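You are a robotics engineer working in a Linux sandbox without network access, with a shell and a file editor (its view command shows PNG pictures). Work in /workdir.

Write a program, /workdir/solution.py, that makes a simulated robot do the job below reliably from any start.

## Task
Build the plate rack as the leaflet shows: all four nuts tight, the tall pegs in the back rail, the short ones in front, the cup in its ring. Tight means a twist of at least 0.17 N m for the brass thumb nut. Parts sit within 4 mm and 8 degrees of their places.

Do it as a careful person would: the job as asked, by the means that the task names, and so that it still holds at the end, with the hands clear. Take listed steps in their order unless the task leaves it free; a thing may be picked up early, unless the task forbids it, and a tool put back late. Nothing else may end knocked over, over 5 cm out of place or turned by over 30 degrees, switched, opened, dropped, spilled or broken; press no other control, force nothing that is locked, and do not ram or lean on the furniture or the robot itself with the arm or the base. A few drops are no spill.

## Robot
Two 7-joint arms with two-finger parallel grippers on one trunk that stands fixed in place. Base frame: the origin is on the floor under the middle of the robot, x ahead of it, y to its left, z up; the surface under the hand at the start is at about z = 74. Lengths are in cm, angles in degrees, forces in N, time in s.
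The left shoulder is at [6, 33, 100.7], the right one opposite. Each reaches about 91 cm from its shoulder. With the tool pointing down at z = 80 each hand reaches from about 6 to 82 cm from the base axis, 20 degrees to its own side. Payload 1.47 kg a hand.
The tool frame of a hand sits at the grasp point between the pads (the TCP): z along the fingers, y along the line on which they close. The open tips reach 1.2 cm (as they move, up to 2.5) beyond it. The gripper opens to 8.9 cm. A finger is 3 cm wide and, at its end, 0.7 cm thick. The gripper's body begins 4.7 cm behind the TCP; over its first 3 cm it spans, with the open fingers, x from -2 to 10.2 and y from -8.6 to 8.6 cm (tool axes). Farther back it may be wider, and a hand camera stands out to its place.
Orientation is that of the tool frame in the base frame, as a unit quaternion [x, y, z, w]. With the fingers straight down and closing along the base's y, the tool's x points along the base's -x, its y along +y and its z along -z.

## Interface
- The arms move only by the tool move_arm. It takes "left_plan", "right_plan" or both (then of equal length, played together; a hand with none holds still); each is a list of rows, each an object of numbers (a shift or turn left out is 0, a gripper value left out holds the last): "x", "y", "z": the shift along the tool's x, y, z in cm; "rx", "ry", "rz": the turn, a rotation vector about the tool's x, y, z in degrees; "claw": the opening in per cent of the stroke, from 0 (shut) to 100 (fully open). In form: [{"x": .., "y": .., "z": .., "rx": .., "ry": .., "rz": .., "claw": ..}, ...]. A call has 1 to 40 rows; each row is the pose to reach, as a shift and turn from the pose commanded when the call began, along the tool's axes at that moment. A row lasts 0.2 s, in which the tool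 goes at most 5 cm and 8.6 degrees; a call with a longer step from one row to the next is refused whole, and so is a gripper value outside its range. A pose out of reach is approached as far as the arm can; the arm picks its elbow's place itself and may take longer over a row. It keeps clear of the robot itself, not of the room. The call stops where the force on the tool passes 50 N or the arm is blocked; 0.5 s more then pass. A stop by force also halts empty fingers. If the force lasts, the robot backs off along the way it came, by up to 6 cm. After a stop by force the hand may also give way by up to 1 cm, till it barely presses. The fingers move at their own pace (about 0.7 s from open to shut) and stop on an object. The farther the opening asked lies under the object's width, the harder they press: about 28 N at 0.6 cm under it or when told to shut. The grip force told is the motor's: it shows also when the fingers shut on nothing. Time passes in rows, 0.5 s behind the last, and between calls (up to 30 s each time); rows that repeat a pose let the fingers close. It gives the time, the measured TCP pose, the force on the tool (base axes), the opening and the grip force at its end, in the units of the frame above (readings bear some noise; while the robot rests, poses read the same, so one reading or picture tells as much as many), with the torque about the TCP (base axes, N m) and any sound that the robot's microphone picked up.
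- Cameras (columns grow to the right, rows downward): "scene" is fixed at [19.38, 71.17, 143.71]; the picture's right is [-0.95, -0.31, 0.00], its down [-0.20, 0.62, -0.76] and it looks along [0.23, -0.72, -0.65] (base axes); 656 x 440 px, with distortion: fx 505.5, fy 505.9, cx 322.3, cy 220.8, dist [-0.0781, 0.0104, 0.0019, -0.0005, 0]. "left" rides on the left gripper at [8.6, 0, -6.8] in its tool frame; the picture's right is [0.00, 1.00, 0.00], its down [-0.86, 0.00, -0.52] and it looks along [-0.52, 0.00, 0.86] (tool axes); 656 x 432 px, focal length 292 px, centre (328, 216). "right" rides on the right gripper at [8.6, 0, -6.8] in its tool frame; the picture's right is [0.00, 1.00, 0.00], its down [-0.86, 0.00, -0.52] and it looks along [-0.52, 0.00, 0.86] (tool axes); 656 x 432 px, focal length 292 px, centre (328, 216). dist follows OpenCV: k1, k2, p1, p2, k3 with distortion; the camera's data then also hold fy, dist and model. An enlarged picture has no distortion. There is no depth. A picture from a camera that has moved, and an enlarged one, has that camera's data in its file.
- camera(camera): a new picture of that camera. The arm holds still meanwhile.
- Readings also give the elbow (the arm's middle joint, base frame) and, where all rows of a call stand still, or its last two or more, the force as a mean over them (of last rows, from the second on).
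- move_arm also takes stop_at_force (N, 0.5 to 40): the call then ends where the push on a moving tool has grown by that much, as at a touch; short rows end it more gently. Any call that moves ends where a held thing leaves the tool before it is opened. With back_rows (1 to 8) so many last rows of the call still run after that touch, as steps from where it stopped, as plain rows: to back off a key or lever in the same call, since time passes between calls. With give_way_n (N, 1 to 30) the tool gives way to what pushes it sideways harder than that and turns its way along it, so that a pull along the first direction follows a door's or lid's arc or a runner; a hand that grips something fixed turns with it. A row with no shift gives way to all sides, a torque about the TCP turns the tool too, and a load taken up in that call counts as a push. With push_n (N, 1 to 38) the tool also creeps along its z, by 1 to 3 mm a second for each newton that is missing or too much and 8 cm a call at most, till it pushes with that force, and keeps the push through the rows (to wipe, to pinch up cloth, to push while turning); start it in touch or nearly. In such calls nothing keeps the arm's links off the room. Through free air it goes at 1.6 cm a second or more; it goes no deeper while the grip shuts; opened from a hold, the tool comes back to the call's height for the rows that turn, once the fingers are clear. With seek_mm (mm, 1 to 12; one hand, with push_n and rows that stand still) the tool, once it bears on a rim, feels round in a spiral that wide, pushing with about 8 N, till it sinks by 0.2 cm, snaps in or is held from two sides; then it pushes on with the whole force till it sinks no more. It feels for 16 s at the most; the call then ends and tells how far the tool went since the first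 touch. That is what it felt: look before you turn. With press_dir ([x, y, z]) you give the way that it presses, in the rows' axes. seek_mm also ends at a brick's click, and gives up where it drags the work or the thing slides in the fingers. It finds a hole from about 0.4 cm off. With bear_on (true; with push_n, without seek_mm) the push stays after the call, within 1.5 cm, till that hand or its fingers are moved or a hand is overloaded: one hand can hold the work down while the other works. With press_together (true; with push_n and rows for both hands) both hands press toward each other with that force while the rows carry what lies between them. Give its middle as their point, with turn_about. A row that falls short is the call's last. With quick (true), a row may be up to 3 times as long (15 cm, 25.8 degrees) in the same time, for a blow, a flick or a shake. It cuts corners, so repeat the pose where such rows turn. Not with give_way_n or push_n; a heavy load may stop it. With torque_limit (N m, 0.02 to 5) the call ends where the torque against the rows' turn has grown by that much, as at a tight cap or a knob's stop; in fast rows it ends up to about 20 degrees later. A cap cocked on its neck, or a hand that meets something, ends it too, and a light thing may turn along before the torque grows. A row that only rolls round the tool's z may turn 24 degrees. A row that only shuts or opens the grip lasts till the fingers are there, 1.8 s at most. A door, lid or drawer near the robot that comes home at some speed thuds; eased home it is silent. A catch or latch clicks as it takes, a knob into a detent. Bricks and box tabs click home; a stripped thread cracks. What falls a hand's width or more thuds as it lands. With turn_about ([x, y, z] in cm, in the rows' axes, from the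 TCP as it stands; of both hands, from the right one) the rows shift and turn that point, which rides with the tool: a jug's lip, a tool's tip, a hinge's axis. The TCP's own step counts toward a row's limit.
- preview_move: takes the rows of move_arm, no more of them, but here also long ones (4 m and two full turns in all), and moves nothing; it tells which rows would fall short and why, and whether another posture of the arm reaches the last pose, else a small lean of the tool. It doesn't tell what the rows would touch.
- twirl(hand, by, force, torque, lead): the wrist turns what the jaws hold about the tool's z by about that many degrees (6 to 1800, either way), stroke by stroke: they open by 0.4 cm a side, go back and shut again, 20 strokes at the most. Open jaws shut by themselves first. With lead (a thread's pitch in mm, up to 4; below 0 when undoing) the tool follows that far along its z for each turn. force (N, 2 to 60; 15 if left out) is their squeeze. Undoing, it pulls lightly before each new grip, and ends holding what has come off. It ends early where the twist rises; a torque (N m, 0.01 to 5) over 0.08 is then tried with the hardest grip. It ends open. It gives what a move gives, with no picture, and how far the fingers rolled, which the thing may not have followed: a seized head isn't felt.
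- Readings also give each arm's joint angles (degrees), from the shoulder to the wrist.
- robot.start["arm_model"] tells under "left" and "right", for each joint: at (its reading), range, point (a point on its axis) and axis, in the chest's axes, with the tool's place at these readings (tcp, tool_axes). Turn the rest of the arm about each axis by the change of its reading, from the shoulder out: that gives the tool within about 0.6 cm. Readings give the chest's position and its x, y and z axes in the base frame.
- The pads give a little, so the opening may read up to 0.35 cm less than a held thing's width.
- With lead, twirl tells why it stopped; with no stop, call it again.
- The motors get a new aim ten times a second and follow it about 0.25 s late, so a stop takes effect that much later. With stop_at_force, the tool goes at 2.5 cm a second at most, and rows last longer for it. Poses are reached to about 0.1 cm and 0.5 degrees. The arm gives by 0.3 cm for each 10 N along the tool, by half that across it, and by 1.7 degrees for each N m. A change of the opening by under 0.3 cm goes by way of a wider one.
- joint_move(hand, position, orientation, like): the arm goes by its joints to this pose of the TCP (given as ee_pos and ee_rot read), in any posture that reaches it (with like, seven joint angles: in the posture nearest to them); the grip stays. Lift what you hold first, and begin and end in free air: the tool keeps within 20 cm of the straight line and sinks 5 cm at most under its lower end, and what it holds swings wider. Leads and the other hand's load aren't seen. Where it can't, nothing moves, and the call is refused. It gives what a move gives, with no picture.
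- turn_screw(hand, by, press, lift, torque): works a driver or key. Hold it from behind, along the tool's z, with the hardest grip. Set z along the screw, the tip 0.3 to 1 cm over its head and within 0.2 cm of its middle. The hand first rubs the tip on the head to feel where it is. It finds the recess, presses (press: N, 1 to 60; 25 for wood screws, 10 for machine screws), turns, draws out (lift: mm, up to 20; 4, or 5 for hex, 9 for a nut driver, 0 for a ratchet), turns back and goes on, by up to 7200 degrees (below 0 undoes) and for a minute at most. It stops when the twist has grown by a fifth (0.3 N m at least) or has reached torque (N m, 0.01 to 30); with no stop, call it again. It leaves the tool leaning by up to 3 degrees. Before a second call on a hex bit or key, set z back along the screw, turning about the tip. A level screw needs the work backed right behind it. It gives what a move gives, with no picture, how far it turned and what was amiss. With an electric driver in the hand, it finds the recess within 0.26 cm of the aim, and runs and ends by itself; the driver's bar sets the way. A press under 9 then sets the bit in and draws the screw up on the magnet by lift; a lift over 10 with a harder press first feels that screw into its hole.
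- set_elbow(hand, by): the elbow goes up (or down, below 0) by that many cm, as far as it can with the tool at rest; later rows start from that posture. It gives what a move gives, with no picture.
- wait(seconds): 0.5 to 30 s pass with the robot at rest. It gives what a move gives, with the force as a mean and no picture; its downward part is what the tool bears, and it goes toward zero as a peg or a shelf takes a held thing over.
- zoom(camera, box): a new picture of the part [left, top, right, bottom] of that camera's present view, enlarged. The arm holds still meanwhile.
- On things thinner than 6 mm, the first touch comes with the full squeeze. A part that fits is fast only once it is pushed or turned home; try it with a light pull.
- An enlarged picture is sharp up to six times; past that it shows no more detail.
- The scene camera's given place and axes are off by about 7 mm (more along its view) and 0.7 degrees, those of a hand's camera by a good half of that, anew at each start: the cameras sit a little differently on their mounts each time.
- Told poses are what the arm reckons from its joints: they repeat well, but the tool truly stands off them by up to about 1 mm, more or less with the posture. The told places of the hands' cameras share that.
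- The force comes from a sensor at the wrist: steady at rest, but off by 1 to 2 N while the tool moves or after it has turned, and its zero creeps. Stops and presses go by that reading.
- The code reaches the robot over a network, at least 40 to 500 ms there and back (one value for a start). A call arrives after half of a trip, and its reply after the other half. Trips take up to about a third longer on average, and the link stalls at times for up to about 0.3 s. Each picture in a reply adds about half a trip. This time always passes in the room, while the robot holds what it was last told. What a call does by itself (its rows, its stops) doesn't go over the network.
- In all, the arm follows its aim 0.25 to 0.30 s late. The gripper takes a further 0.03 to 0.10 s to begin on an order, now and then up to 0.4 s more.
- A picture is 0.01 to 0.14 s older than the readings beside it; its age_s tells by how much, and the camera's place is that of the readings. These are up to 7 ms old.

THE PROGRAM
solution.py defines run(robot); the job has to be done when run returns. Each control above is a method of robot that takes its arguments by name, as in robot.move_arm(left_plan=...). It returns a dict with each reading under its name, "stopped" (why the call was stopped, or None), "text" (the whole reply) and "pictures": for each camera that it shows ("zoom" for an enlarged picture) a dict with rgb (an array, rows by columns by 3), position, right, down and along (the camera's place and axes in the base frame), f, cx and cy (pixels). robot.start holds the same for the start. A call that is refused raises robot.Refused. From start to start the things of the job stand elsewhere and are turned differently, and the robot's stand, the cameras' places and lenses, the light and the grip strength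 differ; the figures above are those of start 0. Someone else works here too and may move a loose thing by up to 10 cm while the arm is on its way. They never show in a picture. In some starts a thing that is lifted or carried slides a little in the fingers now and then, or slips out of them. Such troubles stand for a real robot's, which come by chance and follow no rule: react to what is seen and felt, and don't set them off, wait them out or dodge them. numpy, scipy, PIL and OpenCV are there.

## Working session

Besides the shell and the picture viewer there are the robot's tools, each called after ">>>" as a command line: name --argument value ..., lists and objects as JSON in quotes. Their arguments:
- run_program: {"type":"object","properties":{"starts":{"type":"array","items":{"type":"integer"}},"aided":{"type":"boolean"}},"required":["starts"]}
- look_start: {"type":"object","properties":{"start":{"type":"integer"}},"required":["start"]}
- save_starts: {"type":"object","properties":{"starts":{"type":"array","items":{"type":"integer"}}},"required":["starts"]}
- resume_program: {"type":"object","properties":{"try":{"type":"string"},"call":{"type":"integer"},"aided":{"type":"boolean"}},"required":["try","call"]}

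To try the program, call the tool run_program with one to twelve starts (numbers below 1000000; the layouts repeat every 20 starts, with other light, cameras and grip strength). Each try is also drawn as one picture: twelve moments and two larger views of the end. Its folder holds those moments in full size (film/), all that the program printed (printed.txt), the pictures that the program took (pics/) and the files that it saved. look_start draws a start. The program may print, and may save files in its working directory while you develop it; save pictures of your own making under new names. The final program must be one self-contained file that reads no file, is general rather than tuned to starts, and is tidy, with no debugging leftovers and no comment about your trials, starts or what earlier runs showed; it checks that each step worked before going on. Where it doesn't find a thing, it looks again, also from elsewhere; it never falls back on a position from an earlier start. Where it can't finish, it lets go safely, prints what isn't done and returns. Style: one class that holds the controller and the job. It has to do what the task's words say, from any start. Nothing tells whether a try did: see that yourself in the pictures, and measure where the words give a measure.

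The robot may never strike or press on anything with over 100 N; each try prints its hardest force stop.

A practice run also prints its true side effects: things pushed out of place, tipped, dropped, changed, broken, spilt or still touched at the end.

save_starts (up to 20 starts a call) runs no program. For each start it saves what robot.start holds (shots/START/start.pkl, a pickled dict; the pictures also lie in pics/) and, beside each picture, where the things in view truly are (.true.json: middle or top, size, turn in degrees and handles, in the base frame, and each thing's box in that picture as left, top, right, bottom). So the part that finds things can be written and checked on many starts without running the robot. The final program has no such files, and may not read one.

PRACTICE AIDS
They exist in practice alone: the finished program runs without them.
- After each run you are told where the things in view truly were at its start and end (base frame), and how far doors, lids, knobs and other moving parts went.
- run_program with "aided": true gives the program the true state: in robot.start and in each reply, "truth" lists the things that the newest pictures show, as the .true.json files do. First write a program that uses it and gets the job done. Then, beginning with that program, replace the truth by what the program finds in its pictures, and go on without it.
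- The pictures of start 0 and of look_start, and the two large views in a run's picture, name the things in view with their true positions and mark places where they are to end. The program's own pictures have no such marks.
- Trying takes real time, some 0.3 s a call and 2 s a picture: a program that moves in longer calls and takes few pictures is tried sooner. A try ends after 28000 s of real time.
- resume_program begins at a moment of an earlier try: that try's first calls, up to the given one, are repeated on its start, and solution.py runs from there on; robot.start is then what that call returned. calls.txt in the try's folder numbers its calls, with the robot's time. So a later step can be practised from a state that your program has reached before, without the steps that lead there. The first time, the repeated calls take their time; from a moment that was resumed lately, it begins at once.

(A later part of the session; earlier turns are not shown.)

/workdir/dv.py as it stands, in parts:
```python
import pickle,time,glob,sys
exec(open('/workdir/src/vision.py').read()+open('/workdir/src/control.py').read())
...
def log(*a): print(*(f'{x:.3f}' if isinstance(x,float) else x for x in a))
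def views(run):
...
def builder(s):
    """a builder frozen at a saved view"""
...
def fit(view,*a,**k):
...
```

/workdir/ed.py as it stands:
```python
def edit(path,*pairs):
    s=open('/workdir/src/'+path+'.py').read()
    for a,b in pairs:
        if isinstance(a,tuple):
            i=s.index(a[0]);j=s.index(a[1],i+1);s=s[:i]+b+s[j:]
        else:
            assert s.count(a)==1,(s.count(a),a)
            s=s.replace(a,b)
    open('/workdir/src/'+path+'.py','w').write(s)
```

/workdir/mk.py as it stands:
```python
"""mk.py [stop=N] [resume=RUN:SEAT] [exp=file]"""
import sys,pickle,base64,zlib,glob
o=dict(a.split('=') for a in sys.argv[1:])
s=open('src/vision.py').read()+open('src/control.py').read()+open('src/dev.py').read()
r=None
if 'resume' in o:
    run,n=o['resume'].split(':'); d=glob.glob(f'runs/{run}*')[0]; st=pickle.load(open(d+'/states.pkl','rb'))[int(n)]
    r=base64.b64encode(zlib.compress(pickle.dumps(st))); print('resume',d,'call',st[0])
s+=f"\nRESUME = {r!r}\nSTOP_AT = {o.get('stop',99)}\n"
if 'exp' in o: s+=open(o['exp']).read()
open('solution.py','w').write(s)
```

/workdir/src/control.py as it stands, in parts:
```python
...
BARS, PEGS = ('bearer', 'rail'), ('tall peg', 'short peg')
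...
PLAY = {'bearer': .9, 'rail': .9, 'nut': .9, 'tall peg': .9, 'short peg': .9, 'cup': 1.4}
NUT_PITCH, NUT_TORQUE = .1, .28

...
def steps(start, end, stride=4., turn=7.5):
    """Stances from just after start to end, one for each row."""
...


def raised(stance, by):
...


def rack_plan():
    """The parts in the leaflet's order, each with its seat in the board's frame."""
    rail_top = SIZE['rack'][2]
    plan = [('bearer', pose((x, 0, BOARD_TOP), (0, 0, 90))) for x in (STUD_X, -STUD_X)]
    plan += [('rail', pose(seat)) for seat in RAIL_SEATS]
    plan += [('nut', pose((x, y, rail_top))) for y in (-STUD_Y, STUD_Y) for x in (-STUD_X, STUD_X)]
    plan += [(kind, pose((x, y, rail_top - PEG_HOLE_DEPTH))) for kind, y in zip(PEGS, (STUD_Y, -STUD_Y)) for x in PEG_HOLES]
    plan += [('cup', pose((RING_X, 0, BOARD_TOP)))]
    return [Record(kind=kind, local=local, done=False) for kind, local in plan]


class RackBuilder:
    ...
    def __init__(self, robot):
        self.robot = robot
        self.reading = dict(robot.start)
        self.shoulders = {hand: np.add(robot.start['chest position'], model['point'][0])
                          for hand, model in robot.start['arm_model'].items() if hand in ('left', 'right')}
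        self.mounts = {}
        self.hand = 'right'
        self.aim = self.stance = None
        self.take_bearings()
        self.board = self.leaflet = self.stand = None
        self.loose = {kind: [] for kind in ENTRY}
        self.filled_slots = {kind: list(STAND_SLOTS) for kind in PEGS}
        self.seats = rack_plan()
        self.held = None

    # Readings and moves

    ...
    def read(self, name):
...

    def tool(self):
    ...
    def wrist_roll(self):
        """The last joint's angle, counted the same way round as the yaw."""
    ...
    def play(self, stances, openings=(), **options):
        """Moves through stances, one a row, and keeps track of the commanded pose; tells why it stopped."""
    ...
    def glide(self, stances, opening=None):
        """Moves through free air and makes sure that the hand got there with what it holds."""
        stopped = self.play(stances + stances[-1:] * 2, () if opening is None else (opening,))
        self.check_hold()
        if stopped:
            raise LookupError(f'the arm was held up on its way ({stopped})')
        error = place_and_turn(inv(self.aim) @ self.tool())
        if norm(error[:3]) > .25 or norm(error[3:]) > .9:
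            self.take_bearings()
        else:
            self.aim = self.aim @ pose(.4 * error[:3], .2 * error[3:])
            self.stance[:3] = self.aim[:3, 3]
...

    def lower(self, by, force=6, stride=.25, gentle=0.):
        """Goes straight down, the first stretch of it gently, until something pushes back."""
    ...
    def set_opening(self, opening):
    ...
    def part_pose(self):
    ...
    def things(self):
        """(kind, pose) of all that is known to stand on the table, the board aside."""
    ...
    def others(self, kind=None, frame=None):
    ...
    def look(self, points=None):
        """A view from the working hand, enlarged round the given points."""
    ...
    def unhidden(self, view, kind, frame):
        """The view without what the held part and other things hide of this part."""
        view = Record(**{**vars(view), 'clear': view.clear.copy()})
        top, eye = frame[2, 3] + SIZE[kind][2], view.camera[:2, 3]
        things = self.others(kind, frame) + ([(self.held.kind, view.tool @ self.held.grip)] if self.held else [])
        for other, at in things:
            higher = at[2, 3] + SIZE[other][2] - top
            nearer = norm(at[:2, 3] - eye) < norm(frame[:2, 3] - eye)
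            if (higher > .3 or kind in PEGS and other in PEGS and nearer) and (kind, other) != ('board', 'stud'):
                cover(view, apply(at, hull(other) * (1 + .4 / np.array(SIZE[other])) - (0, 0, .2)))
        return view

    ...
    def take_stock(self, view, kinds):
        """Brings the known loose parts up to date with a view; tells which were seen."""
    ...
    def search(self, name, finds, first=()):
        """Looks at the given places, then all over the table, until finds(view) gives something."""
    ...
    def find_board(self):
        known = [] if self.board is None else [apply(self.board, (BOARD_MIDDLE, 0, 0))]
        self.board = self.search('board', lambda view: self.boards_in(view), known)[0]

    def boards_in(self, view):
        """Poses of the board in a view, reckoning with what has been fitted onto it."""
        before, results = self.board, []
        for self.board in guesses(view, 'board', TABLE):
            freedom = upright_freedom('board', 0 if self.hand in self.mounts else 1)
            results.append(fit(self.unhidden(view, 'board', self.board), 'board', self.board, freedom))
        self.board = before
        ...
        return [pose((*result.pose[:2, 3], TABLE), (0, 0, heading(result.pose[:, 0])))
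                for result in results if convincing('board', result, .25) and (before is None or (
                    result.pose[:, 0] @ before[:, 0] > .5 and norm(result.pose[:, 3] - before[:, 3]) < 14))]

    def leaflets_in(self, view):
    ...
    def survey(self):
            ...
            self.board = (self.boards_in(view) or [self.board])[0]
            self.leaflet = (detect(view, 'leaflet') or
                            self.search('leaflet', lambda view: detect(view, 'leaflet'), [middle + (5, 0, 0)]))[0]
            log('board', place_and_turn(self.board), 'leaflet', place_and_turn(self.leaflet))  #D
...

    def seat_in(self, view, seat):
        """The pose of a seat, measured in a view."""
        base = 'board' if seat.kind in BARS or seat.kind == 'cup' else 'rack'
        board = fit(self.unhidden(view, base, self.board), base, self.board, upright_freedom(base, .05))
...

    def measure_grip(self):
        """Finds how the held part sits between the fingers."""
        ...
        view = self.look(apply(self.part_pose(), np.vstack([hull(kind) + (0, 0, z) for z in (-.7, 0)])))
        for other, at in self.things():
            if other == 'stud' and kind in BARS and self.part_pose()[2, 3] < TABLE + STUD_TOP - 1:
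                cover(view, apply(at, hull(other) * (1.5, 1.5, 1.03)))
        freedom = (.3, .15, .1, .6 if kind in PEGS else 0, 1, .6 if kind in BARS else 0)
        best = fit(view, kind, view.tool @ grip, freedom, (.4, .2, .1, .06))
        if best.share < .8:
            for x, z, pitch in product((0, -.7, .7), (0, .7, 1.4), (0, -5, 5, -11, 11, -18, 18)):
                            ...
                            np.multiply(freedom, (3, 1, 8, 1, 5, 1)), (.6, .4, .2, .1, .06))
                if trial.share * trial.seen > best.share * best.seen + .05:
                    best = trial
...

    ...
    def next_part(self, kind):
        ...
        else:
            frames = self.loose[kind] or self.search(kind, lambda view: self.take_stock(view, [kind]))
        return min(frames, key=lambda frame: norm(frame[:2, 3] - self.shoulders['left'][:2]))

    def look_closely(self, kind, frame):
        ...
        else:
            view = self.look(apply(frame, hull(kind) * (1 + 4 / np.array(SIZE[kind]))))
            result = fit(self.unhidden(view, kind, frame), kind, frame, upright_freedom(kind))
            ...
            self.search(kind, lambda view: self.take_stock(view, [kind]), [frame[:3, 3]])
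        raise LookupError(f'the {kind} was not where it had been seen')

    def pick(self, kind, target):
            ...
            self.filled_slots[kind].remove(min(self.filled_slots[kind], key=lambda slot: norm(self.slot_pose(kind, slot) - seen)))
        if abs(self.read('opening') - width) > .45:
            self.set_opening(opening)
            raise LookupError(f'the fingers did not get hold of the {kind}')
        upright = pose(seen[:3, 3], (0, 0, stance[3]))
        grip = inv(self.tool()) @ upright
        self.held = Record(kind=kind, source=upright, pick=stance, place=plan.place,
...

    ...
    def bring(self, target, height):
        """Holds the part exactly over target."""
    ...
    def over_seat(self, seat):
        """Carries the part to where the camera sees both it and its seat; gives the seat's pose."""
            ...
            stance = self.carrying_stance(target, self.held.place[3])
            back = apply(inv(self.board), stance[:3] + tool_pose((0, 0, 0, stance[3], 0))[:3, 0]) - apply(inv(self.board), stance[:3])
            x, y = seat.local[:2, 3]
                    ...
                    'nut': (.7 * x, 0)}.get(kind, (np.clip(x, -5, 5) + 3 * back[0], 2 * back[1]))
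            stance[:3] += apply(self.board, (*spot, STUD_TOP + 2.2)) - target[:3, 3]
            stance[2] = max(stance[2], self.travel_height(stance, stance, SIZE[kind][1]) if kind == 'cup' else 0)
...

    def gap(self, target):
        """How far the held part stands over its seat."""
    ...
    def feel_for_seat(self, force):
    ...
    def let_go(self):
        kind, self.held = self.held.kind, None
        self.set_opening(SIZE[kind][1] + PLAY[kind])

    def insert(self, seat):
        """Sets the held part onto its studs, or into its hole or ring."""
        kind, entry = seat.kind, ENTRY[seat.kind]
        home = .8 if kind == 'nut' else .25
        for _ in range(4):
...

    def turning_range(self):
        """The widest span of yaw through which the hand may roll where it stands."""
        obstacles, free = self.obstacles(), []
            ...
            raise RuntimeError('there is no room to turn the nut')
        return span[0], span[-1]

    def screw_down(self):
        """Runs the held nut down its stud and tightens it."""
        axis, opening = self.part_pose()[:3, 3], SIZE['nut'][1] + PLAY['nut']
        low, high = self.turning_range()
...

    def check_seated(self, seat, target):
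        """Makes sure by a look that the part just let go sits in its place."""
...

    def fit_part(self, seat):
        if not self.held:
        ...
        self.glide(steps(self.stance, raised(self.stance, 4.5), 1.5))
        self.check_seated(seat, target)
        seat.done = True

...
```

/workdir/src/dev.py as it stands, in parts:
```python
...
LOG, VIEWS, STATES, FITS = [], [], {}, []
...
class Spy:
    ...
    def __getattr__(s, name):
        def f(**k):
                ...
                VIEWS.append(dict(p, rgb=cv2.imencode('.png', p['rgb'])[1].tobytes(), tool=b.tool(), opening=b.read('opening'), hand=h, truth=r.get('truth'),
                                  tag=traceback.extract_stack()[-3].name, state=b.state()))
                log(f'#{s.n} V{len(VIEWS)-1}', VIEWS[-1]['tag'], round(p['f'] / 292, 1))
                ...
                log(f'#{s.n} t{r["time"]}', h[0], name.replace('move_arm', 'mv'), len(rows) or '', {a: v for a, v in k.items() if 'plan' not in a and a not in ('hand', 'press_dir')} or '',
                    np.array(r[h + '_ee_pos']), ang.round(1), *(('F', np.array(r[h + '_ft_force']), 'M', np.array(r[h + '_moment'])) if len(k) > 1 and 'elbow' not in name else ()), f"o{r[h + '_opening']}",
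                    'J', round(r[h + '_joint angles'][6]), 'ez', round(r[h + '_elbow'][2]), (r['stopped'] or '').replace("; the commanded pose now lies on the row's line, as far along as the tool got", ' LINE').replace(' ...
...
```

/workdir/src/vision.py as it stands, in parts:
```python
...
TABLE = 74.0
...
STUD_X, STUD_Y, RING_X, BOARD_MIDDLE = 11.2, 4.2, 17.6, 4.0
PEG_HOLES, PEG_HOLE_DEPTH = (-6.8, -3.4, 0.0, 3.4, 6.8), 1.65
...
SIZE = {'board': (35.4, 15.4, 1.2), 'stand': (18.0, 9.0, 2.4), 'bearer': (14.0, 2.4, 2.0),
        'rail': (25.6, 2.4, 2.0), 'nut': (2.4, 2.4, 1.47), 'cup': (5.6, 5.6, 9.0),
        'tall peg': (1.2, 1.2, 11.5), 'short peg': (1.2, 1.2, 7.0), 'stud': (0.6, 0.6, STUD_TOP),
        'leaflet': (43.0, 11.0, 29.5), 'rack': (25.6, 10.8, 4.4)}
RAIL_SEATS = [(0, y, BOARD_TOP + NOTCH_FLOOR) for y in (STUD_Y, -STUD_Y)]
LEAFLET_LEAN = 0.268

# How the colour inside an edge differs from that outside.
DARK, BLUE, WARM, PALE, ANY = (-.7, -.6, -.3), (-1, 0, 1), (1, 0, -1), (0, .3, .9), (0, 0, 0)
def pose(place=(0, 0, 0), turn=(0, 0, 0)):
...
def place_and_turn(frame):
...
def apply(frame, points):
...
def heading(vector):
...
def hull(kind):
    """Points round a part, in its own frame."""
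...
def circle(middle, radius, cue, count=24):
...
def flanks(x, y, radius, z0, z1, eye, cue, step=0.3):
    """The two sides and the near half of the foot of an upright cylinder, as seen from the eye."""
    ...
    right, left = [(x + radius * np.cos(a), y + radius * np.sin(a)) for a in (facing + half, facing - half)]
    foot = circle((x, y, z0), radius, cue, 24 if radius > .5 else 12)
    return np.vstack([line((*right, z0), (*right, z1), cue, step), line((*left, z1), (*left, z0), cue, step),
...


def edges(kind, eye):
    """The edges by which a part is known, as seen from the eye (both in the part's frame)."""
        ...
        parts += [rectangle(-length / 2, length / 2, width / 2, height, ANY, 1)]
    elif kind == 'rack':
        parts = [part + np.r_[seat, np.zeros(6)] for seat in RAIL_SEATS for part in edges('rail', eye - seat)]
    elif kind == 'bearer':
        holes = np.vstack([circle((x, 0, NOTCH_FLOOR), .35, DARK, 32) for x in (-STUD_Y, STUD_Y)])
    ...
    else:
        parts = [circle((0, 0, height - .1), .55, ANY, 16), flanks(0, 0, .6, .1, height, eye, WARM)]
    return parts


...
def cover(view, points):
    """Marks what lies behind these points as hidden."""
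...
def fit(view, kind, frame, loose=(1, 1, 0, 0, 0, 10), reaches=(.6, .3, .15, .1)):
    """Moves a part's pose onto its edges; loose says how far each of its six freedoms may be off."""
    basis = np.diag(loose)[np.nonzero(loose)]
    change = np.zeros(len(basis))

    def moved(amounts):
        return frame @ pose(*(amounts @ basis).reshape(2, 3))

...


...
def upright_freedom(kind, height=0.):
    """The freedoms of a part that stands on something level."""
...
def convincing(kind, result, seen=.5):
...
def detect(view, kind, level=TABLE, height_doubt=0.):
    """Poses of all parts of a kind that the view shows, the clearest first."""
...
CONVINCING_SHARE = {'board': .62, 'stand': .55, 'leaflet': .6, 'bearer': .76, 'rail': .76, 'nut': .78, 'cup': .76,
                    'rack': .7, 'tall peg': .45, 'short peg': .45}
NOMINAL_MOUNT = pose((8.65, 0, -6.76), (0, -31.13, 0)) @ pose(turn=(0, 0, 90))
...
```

View /workdir/pics/m.png

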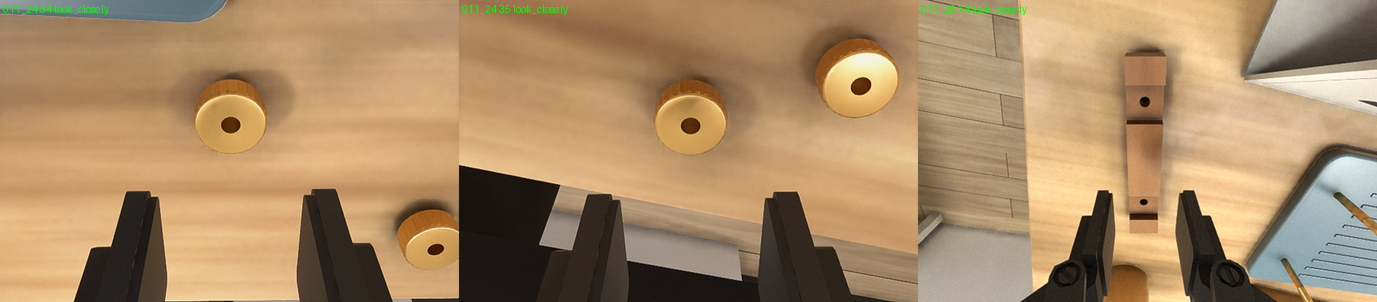

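```bash
cd /workdir && cat > p2.py <<'E'
from ed import edit
edit('vision',
("'rack': (25.6, 10.8, 4.4)}","'peg top': (1.2, 1.2, 0),\n        'frame': (25.6, 10.8, 4.4), 'rack': (25.6, 10.8, 5.87)}  # the board with its rails on; with its nuts too"),
(("    elif kind == 'rack':","    elif kind == 'bearer':"),
"""    elif kind == 'frame':
        parts = [shifted(part, seat) for seat in RAIL_SEATS for part in edges('rail', eye)]
    elif kind == 'rack':
        parts = [part[abs(part[:, 0]) < STUD_X - 2.5] for part in edges('frame', eye)]
        parts += [shifted(part, seat) for seat in NUT_SEATS for part in edges('nut', eye)]
        parts += [circle((RING_X, 0, 1.8), 3.27, ANY)]
"""),
("for y in (STUD_Y, -STUD_Y)]\n","for y in (STUD_Y, -STUD_Y)]\nNUT_SEATS = [(x, y, SIZE['frame'][2]) for y in (-STUD_Y, STUD_Y) for x in (-STUD_X, STUD_X)]\n"),
("def edges(kind, eye):","""def shifted(model, by):
    return model + np.r_[by, np.zeros(6)]


def edges(kind, eye):"""),
("""    else:
        parts = [circle((0, 0, height - .1), .55, ANY, 16), flanks(0, 0, .6, .1, height, eye, WARM)]""",
"""    elif kind == 'peg top':
        parts = [circle((0, 0, -.1), .6, ANY, 48)]
    else:
        parts = [circle((0, 0, height - .1), .6, ANY, 48), flanks(0, 0, .6, .1, height, eye, WARM)]"""),
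("""        return frame @ pose(*(amounts @ basis).reshape(2, 3))""","""        return frame @ top @ pose(*(amounts @ basis).reshape(2, 3)) @ inv(top)"""),
("    basis = np.diag(loose)[np.nonzero(loose)]\n","    basis, top = np.diag(loose)[np.nonzero(loose)], pose((0, 0, SIZE[kind][2]))\n"),
("'rack': .7,","'frame': .7, 'rack': .7, 'peg top': .5,"),
)
edit('control',
("    rail_top = SIZE['rack'][2]\n","    peg_floor = SIZE['frame'][2] - PEG_HOLE_DEPTH\n"),
("[('nut', pose((x, y, rail_top))) for y in (-STUD_Y, STUD_Y) for x in (-STUD_X, STUD_X)]","[('nut', pose(seat)) for seat in NUT_SEATS]"),
("rail_top - PEG_HOLE_DEPTH","peg_floor"),
("NUT_PITCH, NUT_TORQUE = .1, .28","NUT_PITCH = .1\n# Twists in N m: the one that shows that a nut has come down, and those tried in turn to tighten it.\nSNUG_TWIST, TIGHT_TWISTS = .14, (.27, .23, .2)"),
(("        error = place_and_turn(inv(self.aim) @ self.tool())","        if norm(error[:3]) > .25"),
'''        return self.settle()

    def settle(self):
        """With the hand free, draws the reckoned command toward the measured pose; tells whether they were near."""
        error = place_and_turn(inv(self.aim) @ self.tool())
'''),
("""            self.leaflet = (detect(view, 'leaflet') or
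                            self.search('leaflet', lambda view: detect(view, 'leaflet'), [middle + (5, 0, 0)]))[0]""",
"""            self.leaflet = (self.leaflets_in(view) or self.search('leaflet', self.leaflets_in, [middle + (5, 0, 0)]))[0]"""),
("self.search('board', lambda view: self.boards_in(view), known)","self.search('board', self.boards_in, known)"),
("""    def boards_in(self, view):""",'''    def stage(self):
        """What the board looks like by now."""
        missing = {seat.kind for seat in self.seats if not seat.done}
        return 'board' if 'rail' in missing else 'frame' if 'nut' in missing else 'rack'

    def boards_in(self, view):'''),
("before, results = self.board, []","before, stage, results = self.board, self.stage(), []"),
("results.append(fit(self.unhidden(view, 'board', self.board), 'board', self.board, freedom))","results.append(fit(self.unhidden(view, stage, self.board), stage, self.board, freedom))"),
("if convincing('board', result, .25) and","if convincing(stage, result, .25) and"),
(("        base = 'board' if seat.kind","    def measure_grip"),
"""        stage = self.stage()
        board = fit(self.unhidden(view, stage, self.board), stage, self.board, upright_freedom(stage, .05))
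        log(stage, place_and_turn(inv(self.board) @ board.pose), board.share, board.seen)  #D
        if not convincing(stage, board, .1):
            return None
        self.board = pose((*board.pose[:2, 3], TABLE), (0, 0, heading(board.pose[:, 0])))
        if seat.kind not in PEGS:
            return board.pose @ seat.local
        local = pose(RAIL_SEATS[PEGS.index(seat.kind)])
        rail = fit(self.unhidden(view, 'rail', self.board @ local), 'rail', board.pose @ local, (.1, .1, 0, 0, 0, .3), (.15, .1))
        log('rail', place_and_turn(inv(board.pose @ local) @ rail.pose), rail.share, rail.seen)  #D
        return rail.pose @ inv(local) @ seat.local

    def sight(self, kind, frame, freedom):
        \"\"\"Where a close look shows a part that should be at this pose, or None.  Of a peg only the top counts.\"\"\"
        mark, offset = ('peg top', pose((0, 0, SIZE[kind][2]))) if kind in PEGS else (kind, pose())
        view = self.look(apply(frame @ offset, hull(mark) * (1 + 4 / SIZE[mark][0], 1 + 4 / SIZE[mark][1], 1)))
        result = fit(self.unhidden(view, kind, frame), mark, frame @ offset, freedom, (.4, .2, .1))
        log('sight', kind, place_and_turn(inv(frame @ offset) @ result.pose), result.share, result.seen)  #D
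        return result.pose @ inv(offset) if convincing(mark, result, .2) else None

"""),
("""        things = self.others(kind, frame) + ([(self.held.kind, view.tool @ self.held.grip)] if self.held else [])
""","""        things = self.others(kind, frame)
        if self.held and self.held.kind != kind:
            things.append((self.held.kind, view.tool @ self.held.grip))
"""),
("""        top, eye = frame[2, 3] + SIZE[kind][2], view.camera[:2, 3]
""",""),
(("            higher = at[2, 3]","                cover(view, apply(at, hull(other) * (1 + .4"),
"""            higher = at[2, 3] + SIZE[other][2] - frame[2, 3] - SIZE[kind][2]
            if higher > .3 and (kind, other) != ('board', 'stud'):
"""),
(("        for other, at in self.things():\n            if other == 'stud'","        freedom = (.3, .15"),""),
("if trial.share * trial.seen > best.share * best.seen + .05:","if trial.share > best.share + .05 and trial.seen > .2:"),
(("            view = self.look(apply(frame, hull(kind) * (1 + 4 / np","        raise LookupError(f'the {kind} was not where"),
"""            seen = self.sight(kind, frame, upright_freedom(kind))
            self.loose[kind] = [other for other in self.loose[kind] if other is not frame]
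            self.mislaid = frame[:3, 3]
            if seen is not None:
                return seen
"""),
("""            frames = self.loose[kind] or self.search(kind, lambda view: self.take_stock(view, [kind]))
""","""            if self.mislaid is not None or not self.loose[kind]:
                self.search(kind, lambda view: self.take_stock(view, [kind]), [] if self.mislaid is None else [self.mislaid])
                self.mislaid = None
            frames = self.loose[kind]
"""),
("        self.held = None\n\n    # Readings","        self.held = self.mislaid = None\n\n    # Readings"),
("""        if abs(self.read('opening') - width) > .45:
""","""        if abs(self.read('opening') - width) > .45 or self.sight(kind, seen, upright_freedom(kind)) is None:
"""),
("""        upright = pose(seen[:3, 3], (0, 0, stance[3]))
""","""        upright, self.mislaid = pose(seen[:3, 3], (0, 0, stance[3])), None
"""),
(("            back = apply(inv(self.board)","            stance[:3] += apply(self.board, (*spot"),
"""            ahead, aside = pose(turn=(0, 0, stance[3] - heading(self.board[:, 0])))[:2, :2].T
            x = seat.local[0, 3]
            spot = {'bearer': (.7 * x, 0), 'nut': (.7 * x, 0), 'rail': (5 * ahead[0], 0),
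                    'cup': (x, 0) + 7.5 * aside * np.sign(aside @ (1, -1.1))}.get(kind, (x, 0))
"""),
("""        self.set_opening(SIZE[kind][1] + PLAY[kind])

    def insert""","""        self.set_opening(SIZE[kind][1] + PLAY[kind])
        self.settle()

    def insert"""),
(("        home = .8 if kind","    def turning_range"),
"""        home = .8 if kind == 'nut' else .28
        for _ in range(4):
            target = self.over_seat(seat)
            self.bring(target, entry + .3)
            self.lower(entry + 1.2, 10 if kind in BARS else 6, .2, .6)
            log('gap', kind, self.gap(target), (self.part_pose() - target)[:2, 3])  #D
            if home < self.gap(target) < entry + .3:
                self.feel_for_seat(8)
                log('gap after seek', kind, self.gap(target), (self.part_pose() - target)[:2, 3])  #D
            if -.35 < self.gap(target) < home:
                seen = self.sight(kind, self.part_pose(), (.3, .3, .05, 0, kind in BARS, kind in BARS))
                if seen is not None and norm((seen - target)[:2, 3]) < .8 and abs(seen[2, 0]) < .035:
                    return target
            self.play(steps(self.stance, raised(self.stance, entry + 1 - self.gap(target)), .6))
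        raise LookupError(f'the {kind} did not go into its place')

"""),
("""        return span[0], span[-1]
""","""        low = np.clip(self.stance[3] - self.wrist_roll() - 85, span[0], max(span[0], span[-1] - 170))
        return low, min(low + 170, span[-1])

    def stroke(self, place, yaws, pace, twist):
        \"\"\"Turns the nut from one yaw toward the other, following its thread; tells whether the twist was reached.\"\"\"
        start, end = np.r_[place, yaws[0], 0], np.r_[place, yaws[1], 0]
        end[2] = max(TABLE + SIZE['frame'][2] + NUT_GRIP_HEIGHT, end[2] - NUT_PITCH * (yaws[0] - yaws[1]) / 360)
        centred = np.r_[place, self.stance[3], 0]
        self.glide(steps(self.stance, centred, 1., 4.) + steps(centred, start, 4., 22.))
        self.play([self.stance], (0,))
        if abs(self.read('opening') - SIZE['nut'][1]) > .45:
            self.mislaid = place
            raise LookupError('the nut is not on its stud')
        stopped = self.play(steps(self.stance, end, 4., pace), torque_limit=twist)
        self.play([self.stance], (SIZE['nut'][1] + PLAY['nut'],))
        return bool(stopped) and 'torque' in stopped
"""),
('"""The widest span of yaw through which the hand may roll where it stands."""','"""The span of yaw, half a turn at most, through which the hand rolls most easily where it stands."""'),
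("NUT_PITCH = .1\n","NUT_PITCH, NUT_GRIP_HEIGHT = .1, 2.85\n"),
(("        axis, opening = self.part_pose()[:3, 3]","    def fit_part"),
'''        place = self.part_pose()[:3, 3] + (0, 0, NUT_GRIP_HEIGHT)
        low, high = self.turning_range()
        middle = np.clip(self.stance[3] - self.wrist_roll(), low + 22, high - 22)
        self.let_go()
        log('screw', low, high, place)  #D
        for _ in range(int(10 * 360 / (high - low))):
            snug = self.stroke(place, (high, low), 22., SNUG_TWIST)
            place[2] = self.stance[2]
            if snug and any(self.stroke(place, (middle + 22, middle - 22), 3., twist) for twist in TIGHT_TWISTS):
                log('turned', _ * (high - low))  #D
                return
        raise RuntimeError('a nut does not come tight')

'''),
("        self.check_seated(seat, target)\n","        self.sight(seat.kind, target, (.3, .3, .3, 0, 0, seat.kind in BARS))\n"),
)
edit('dev',
("f\"o{r[h + '_opening']}\",","f\"o{r[h + '_opening']}/{r[h + '_finger_force']:.0f}\", *[w.upper() for w in ('thud', 'crack', 'click', 'sound') if w in r['text']],"),
("tag=traceback.extract_stack()[-3].name,","tag=traceback.extract_stack()[-3].name, args={k: v for k, v in sys._getframe(2).f_locals.items() if k in ('kind', 'frame', 'freedom')},"),
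("import pickle,","import sys, pickle,"),
)
E
python3 p2.py && python3 mk.py && sed -i "s/elif v.tag=='check_seated': .*/elif v.tag=='sight': b.sight(**V[i]['args'])/" t2.py && cat > t3.py <<'E'
from dv import *
import dv,collections
dv.log=lambda *a:None
for s in (21,35,24,26):
    V=views(f'011_start{s}'); R=collections.defaultdict(list)
    for i,x in enumerate(V):
        if x['tag'] not in ('measure_grip','check_seated','over_seat'): continue
        b,v=builder(x); seat=[s for s in b.seats if not s.done][0]; k=seat.kind; FITS.clear()
        if k not in PEGS+('cup',) or (i>99 and s!=21): continue
        if x['tag']=='over_seat': b.seat_in(v,seat); r=FITS[0][2]; R['rack'].append(f'{r.share*100:.0f}/{r.seen*100:.0f}'); continue
        if x['tag']=='check_seated': b.sight(k,b.board@seat.local,(.3,.3,.05,0,0,0)); key='free'
        elif b.part_pose()[2,3]<79: b.sight(k,b.part_pose(),(.3,.3,.05,0,0,0)); key='seated'
        else:
            r=fit(v,k,b.part_pose(),(.3,.15,.1,.6,1,0),(.4,.2,.1,.06)); key='air'
        r=FITS[0][2]; R[key].append(f'{i}:{r.share*100:.0f}')
    for k in R: print(s,k,*R[k])
E
python3 t3.py
```

```text
21 air 59:99 64:97 67:100 72:99 77:100 82:98 87:95 92:98 97:98 102:100 107:100 110:91 113:97 116:71 121:92
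21 rack 100/68 98/54 99/53 81/63 73/51 68/45 99/32 100/26 69/40 62/36 46/31 51/31 50/31 49/31 0/0
21 seated 61:75 66:95 69:90 74:100 79:90 84:100 89:100 94:100 99:100 104:95 109:100 112:95 115:95 118:50
21 free 62:88 70:79 75:73 80:88 85:90 90:85 95:88 100:94 105:94 119:96
35 air 52:100 57:98 62:100 67:98 76:94 87:96 98:98
35 rack 99/71 99/67 95/53 95/37 97/41 22/43 91/44
35 seated 54:95 59:85 64:100 69:74
35 free 55:85 60:73 65:67 70:71
24 air 55:98 58:98 63:98 68:98 73:100 76:100 79:98 88:99 91:85 94:77 97:76
24 rack 99/60 99/60 98/65 98/58 96/48 96/49 96/49 99/47 99/48 98/47 97/47
24 seated 57:95 60:90 65:95 70:95 75:85 78:89 81:75 90:95 93:0 96:0 99:0
24 free 61:75 66:75 71:83 82:88
26 air 57:100 62:100 71:100 74:100 79:98 82:84 84:70 87:82 90:80 93:80 98:100
26 rack 98/72 98/65 98/51 97/50 98/44 99/40 99/50 98/56 97/56 96/56 87/41
26 seated 59:100 64:95 73:81 76:76 81:100 86:6 89:39 92:17 95:11
26 free 60:88 65:79 77:77 96:29
```

```bash
cd /workdir && python3 - <<'E'
from ed import edit
edit('vision',
("24 if radius > .5 else 12)","60 if radius == .6 else 16)"),
("flanks(0, 0, .6, .1, height, eye, WARM)]","flanks(0, 0, .6, .1, height, eye, WARM, .6)]"))
edit('control',("if best.share < .8:","if best.share < .85:"))
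E
python3 t3.py | grep air; python3 t2.py 3 .7 011_24:91,94 011_26:82,84 011_21:116,121; python3 mk.py
```

```text
21 air 59:98 64:100 67:97 72:97 77:100 82:100 87:96 92:98 97:100 102:98 107:96 110:100 113:100 116:88 121:92
35 air 52:100 57:100 62:98 67:93 76:90 87:96 98:94
24 air 55:98 58:95 63:95 68:95 73:98 76:100 79:100 88:95 91:72 94:74 97:72
26 air 57:100 62:98 71:98 74:100 79:98 82:62 84:77 87:79 90:77 93:73 98:100
grip tall peg change [ 0.53  0.01  0.33  0.06 -2.01  0.  ] 0.968 0.573
grip tall peg change [ 0.21 -0.01  0.55 -0.02 -3.36  0.01] 0.825 0.518
grip tall peg change [ 0.47  0.01  0.12  0.07 -2.86 -0.  ] 1.000 0.564
grip tall peg change [-0.46 -0.03 -0.27 -0.1   4.52 -0.  ] 0.828 0.582
grip short peg change [-0.22  0.   -0.04  0.03  0.72  0.  ] 0.878 0.516
grip cup change [-0.07 -0.02 -0.03  0.    0.2   0.  ] 0.932 0.663
```

View /workdir/pics/m.png

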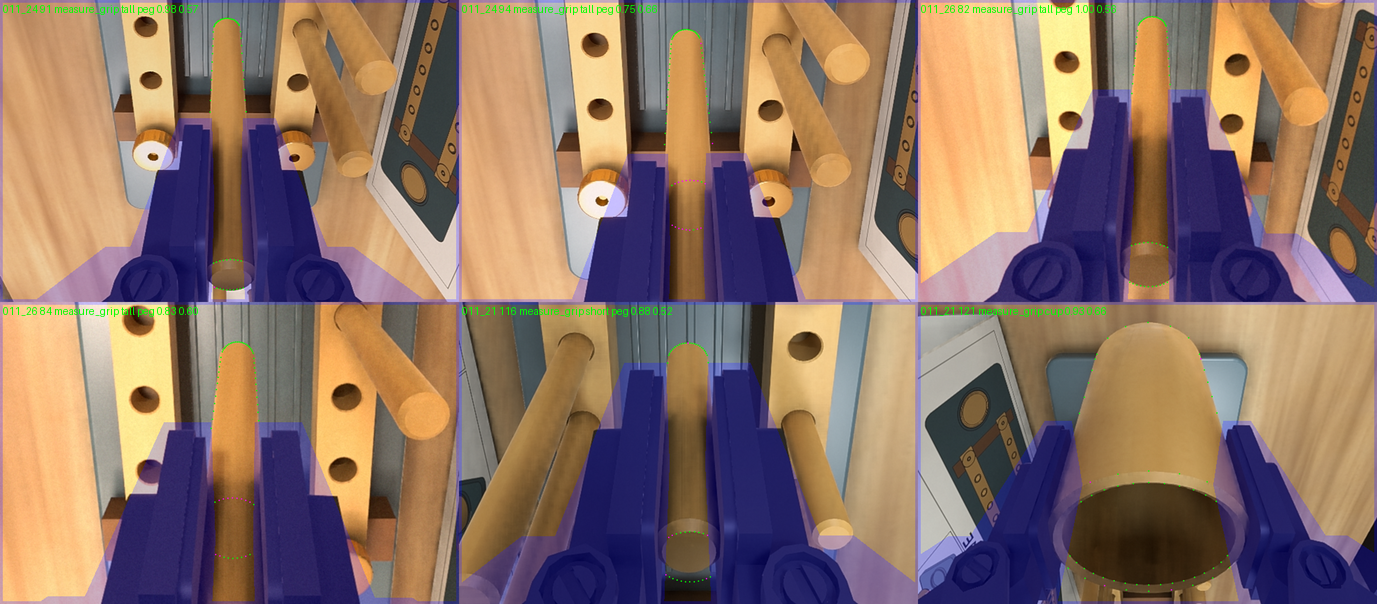

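```bash
cd /workdir && python3 - <<'E'
from ed import edit
edit('control',("        view = self.look(apply(self.part_pose(), np.vstack([hull(kind) + (0, 0, z) for z in (-.7, 0)])))",
"""        leeway = np.vstack([apply(grip, hull(kind)) + shift for shift in ((1, 0, 1), (-.5, 0, -.3))] + [(-1, 0, -1)])
        view = self.look(apply(self.tool(), leeway))"""))
E
python3 mk.py
```

```text
(no output)
```

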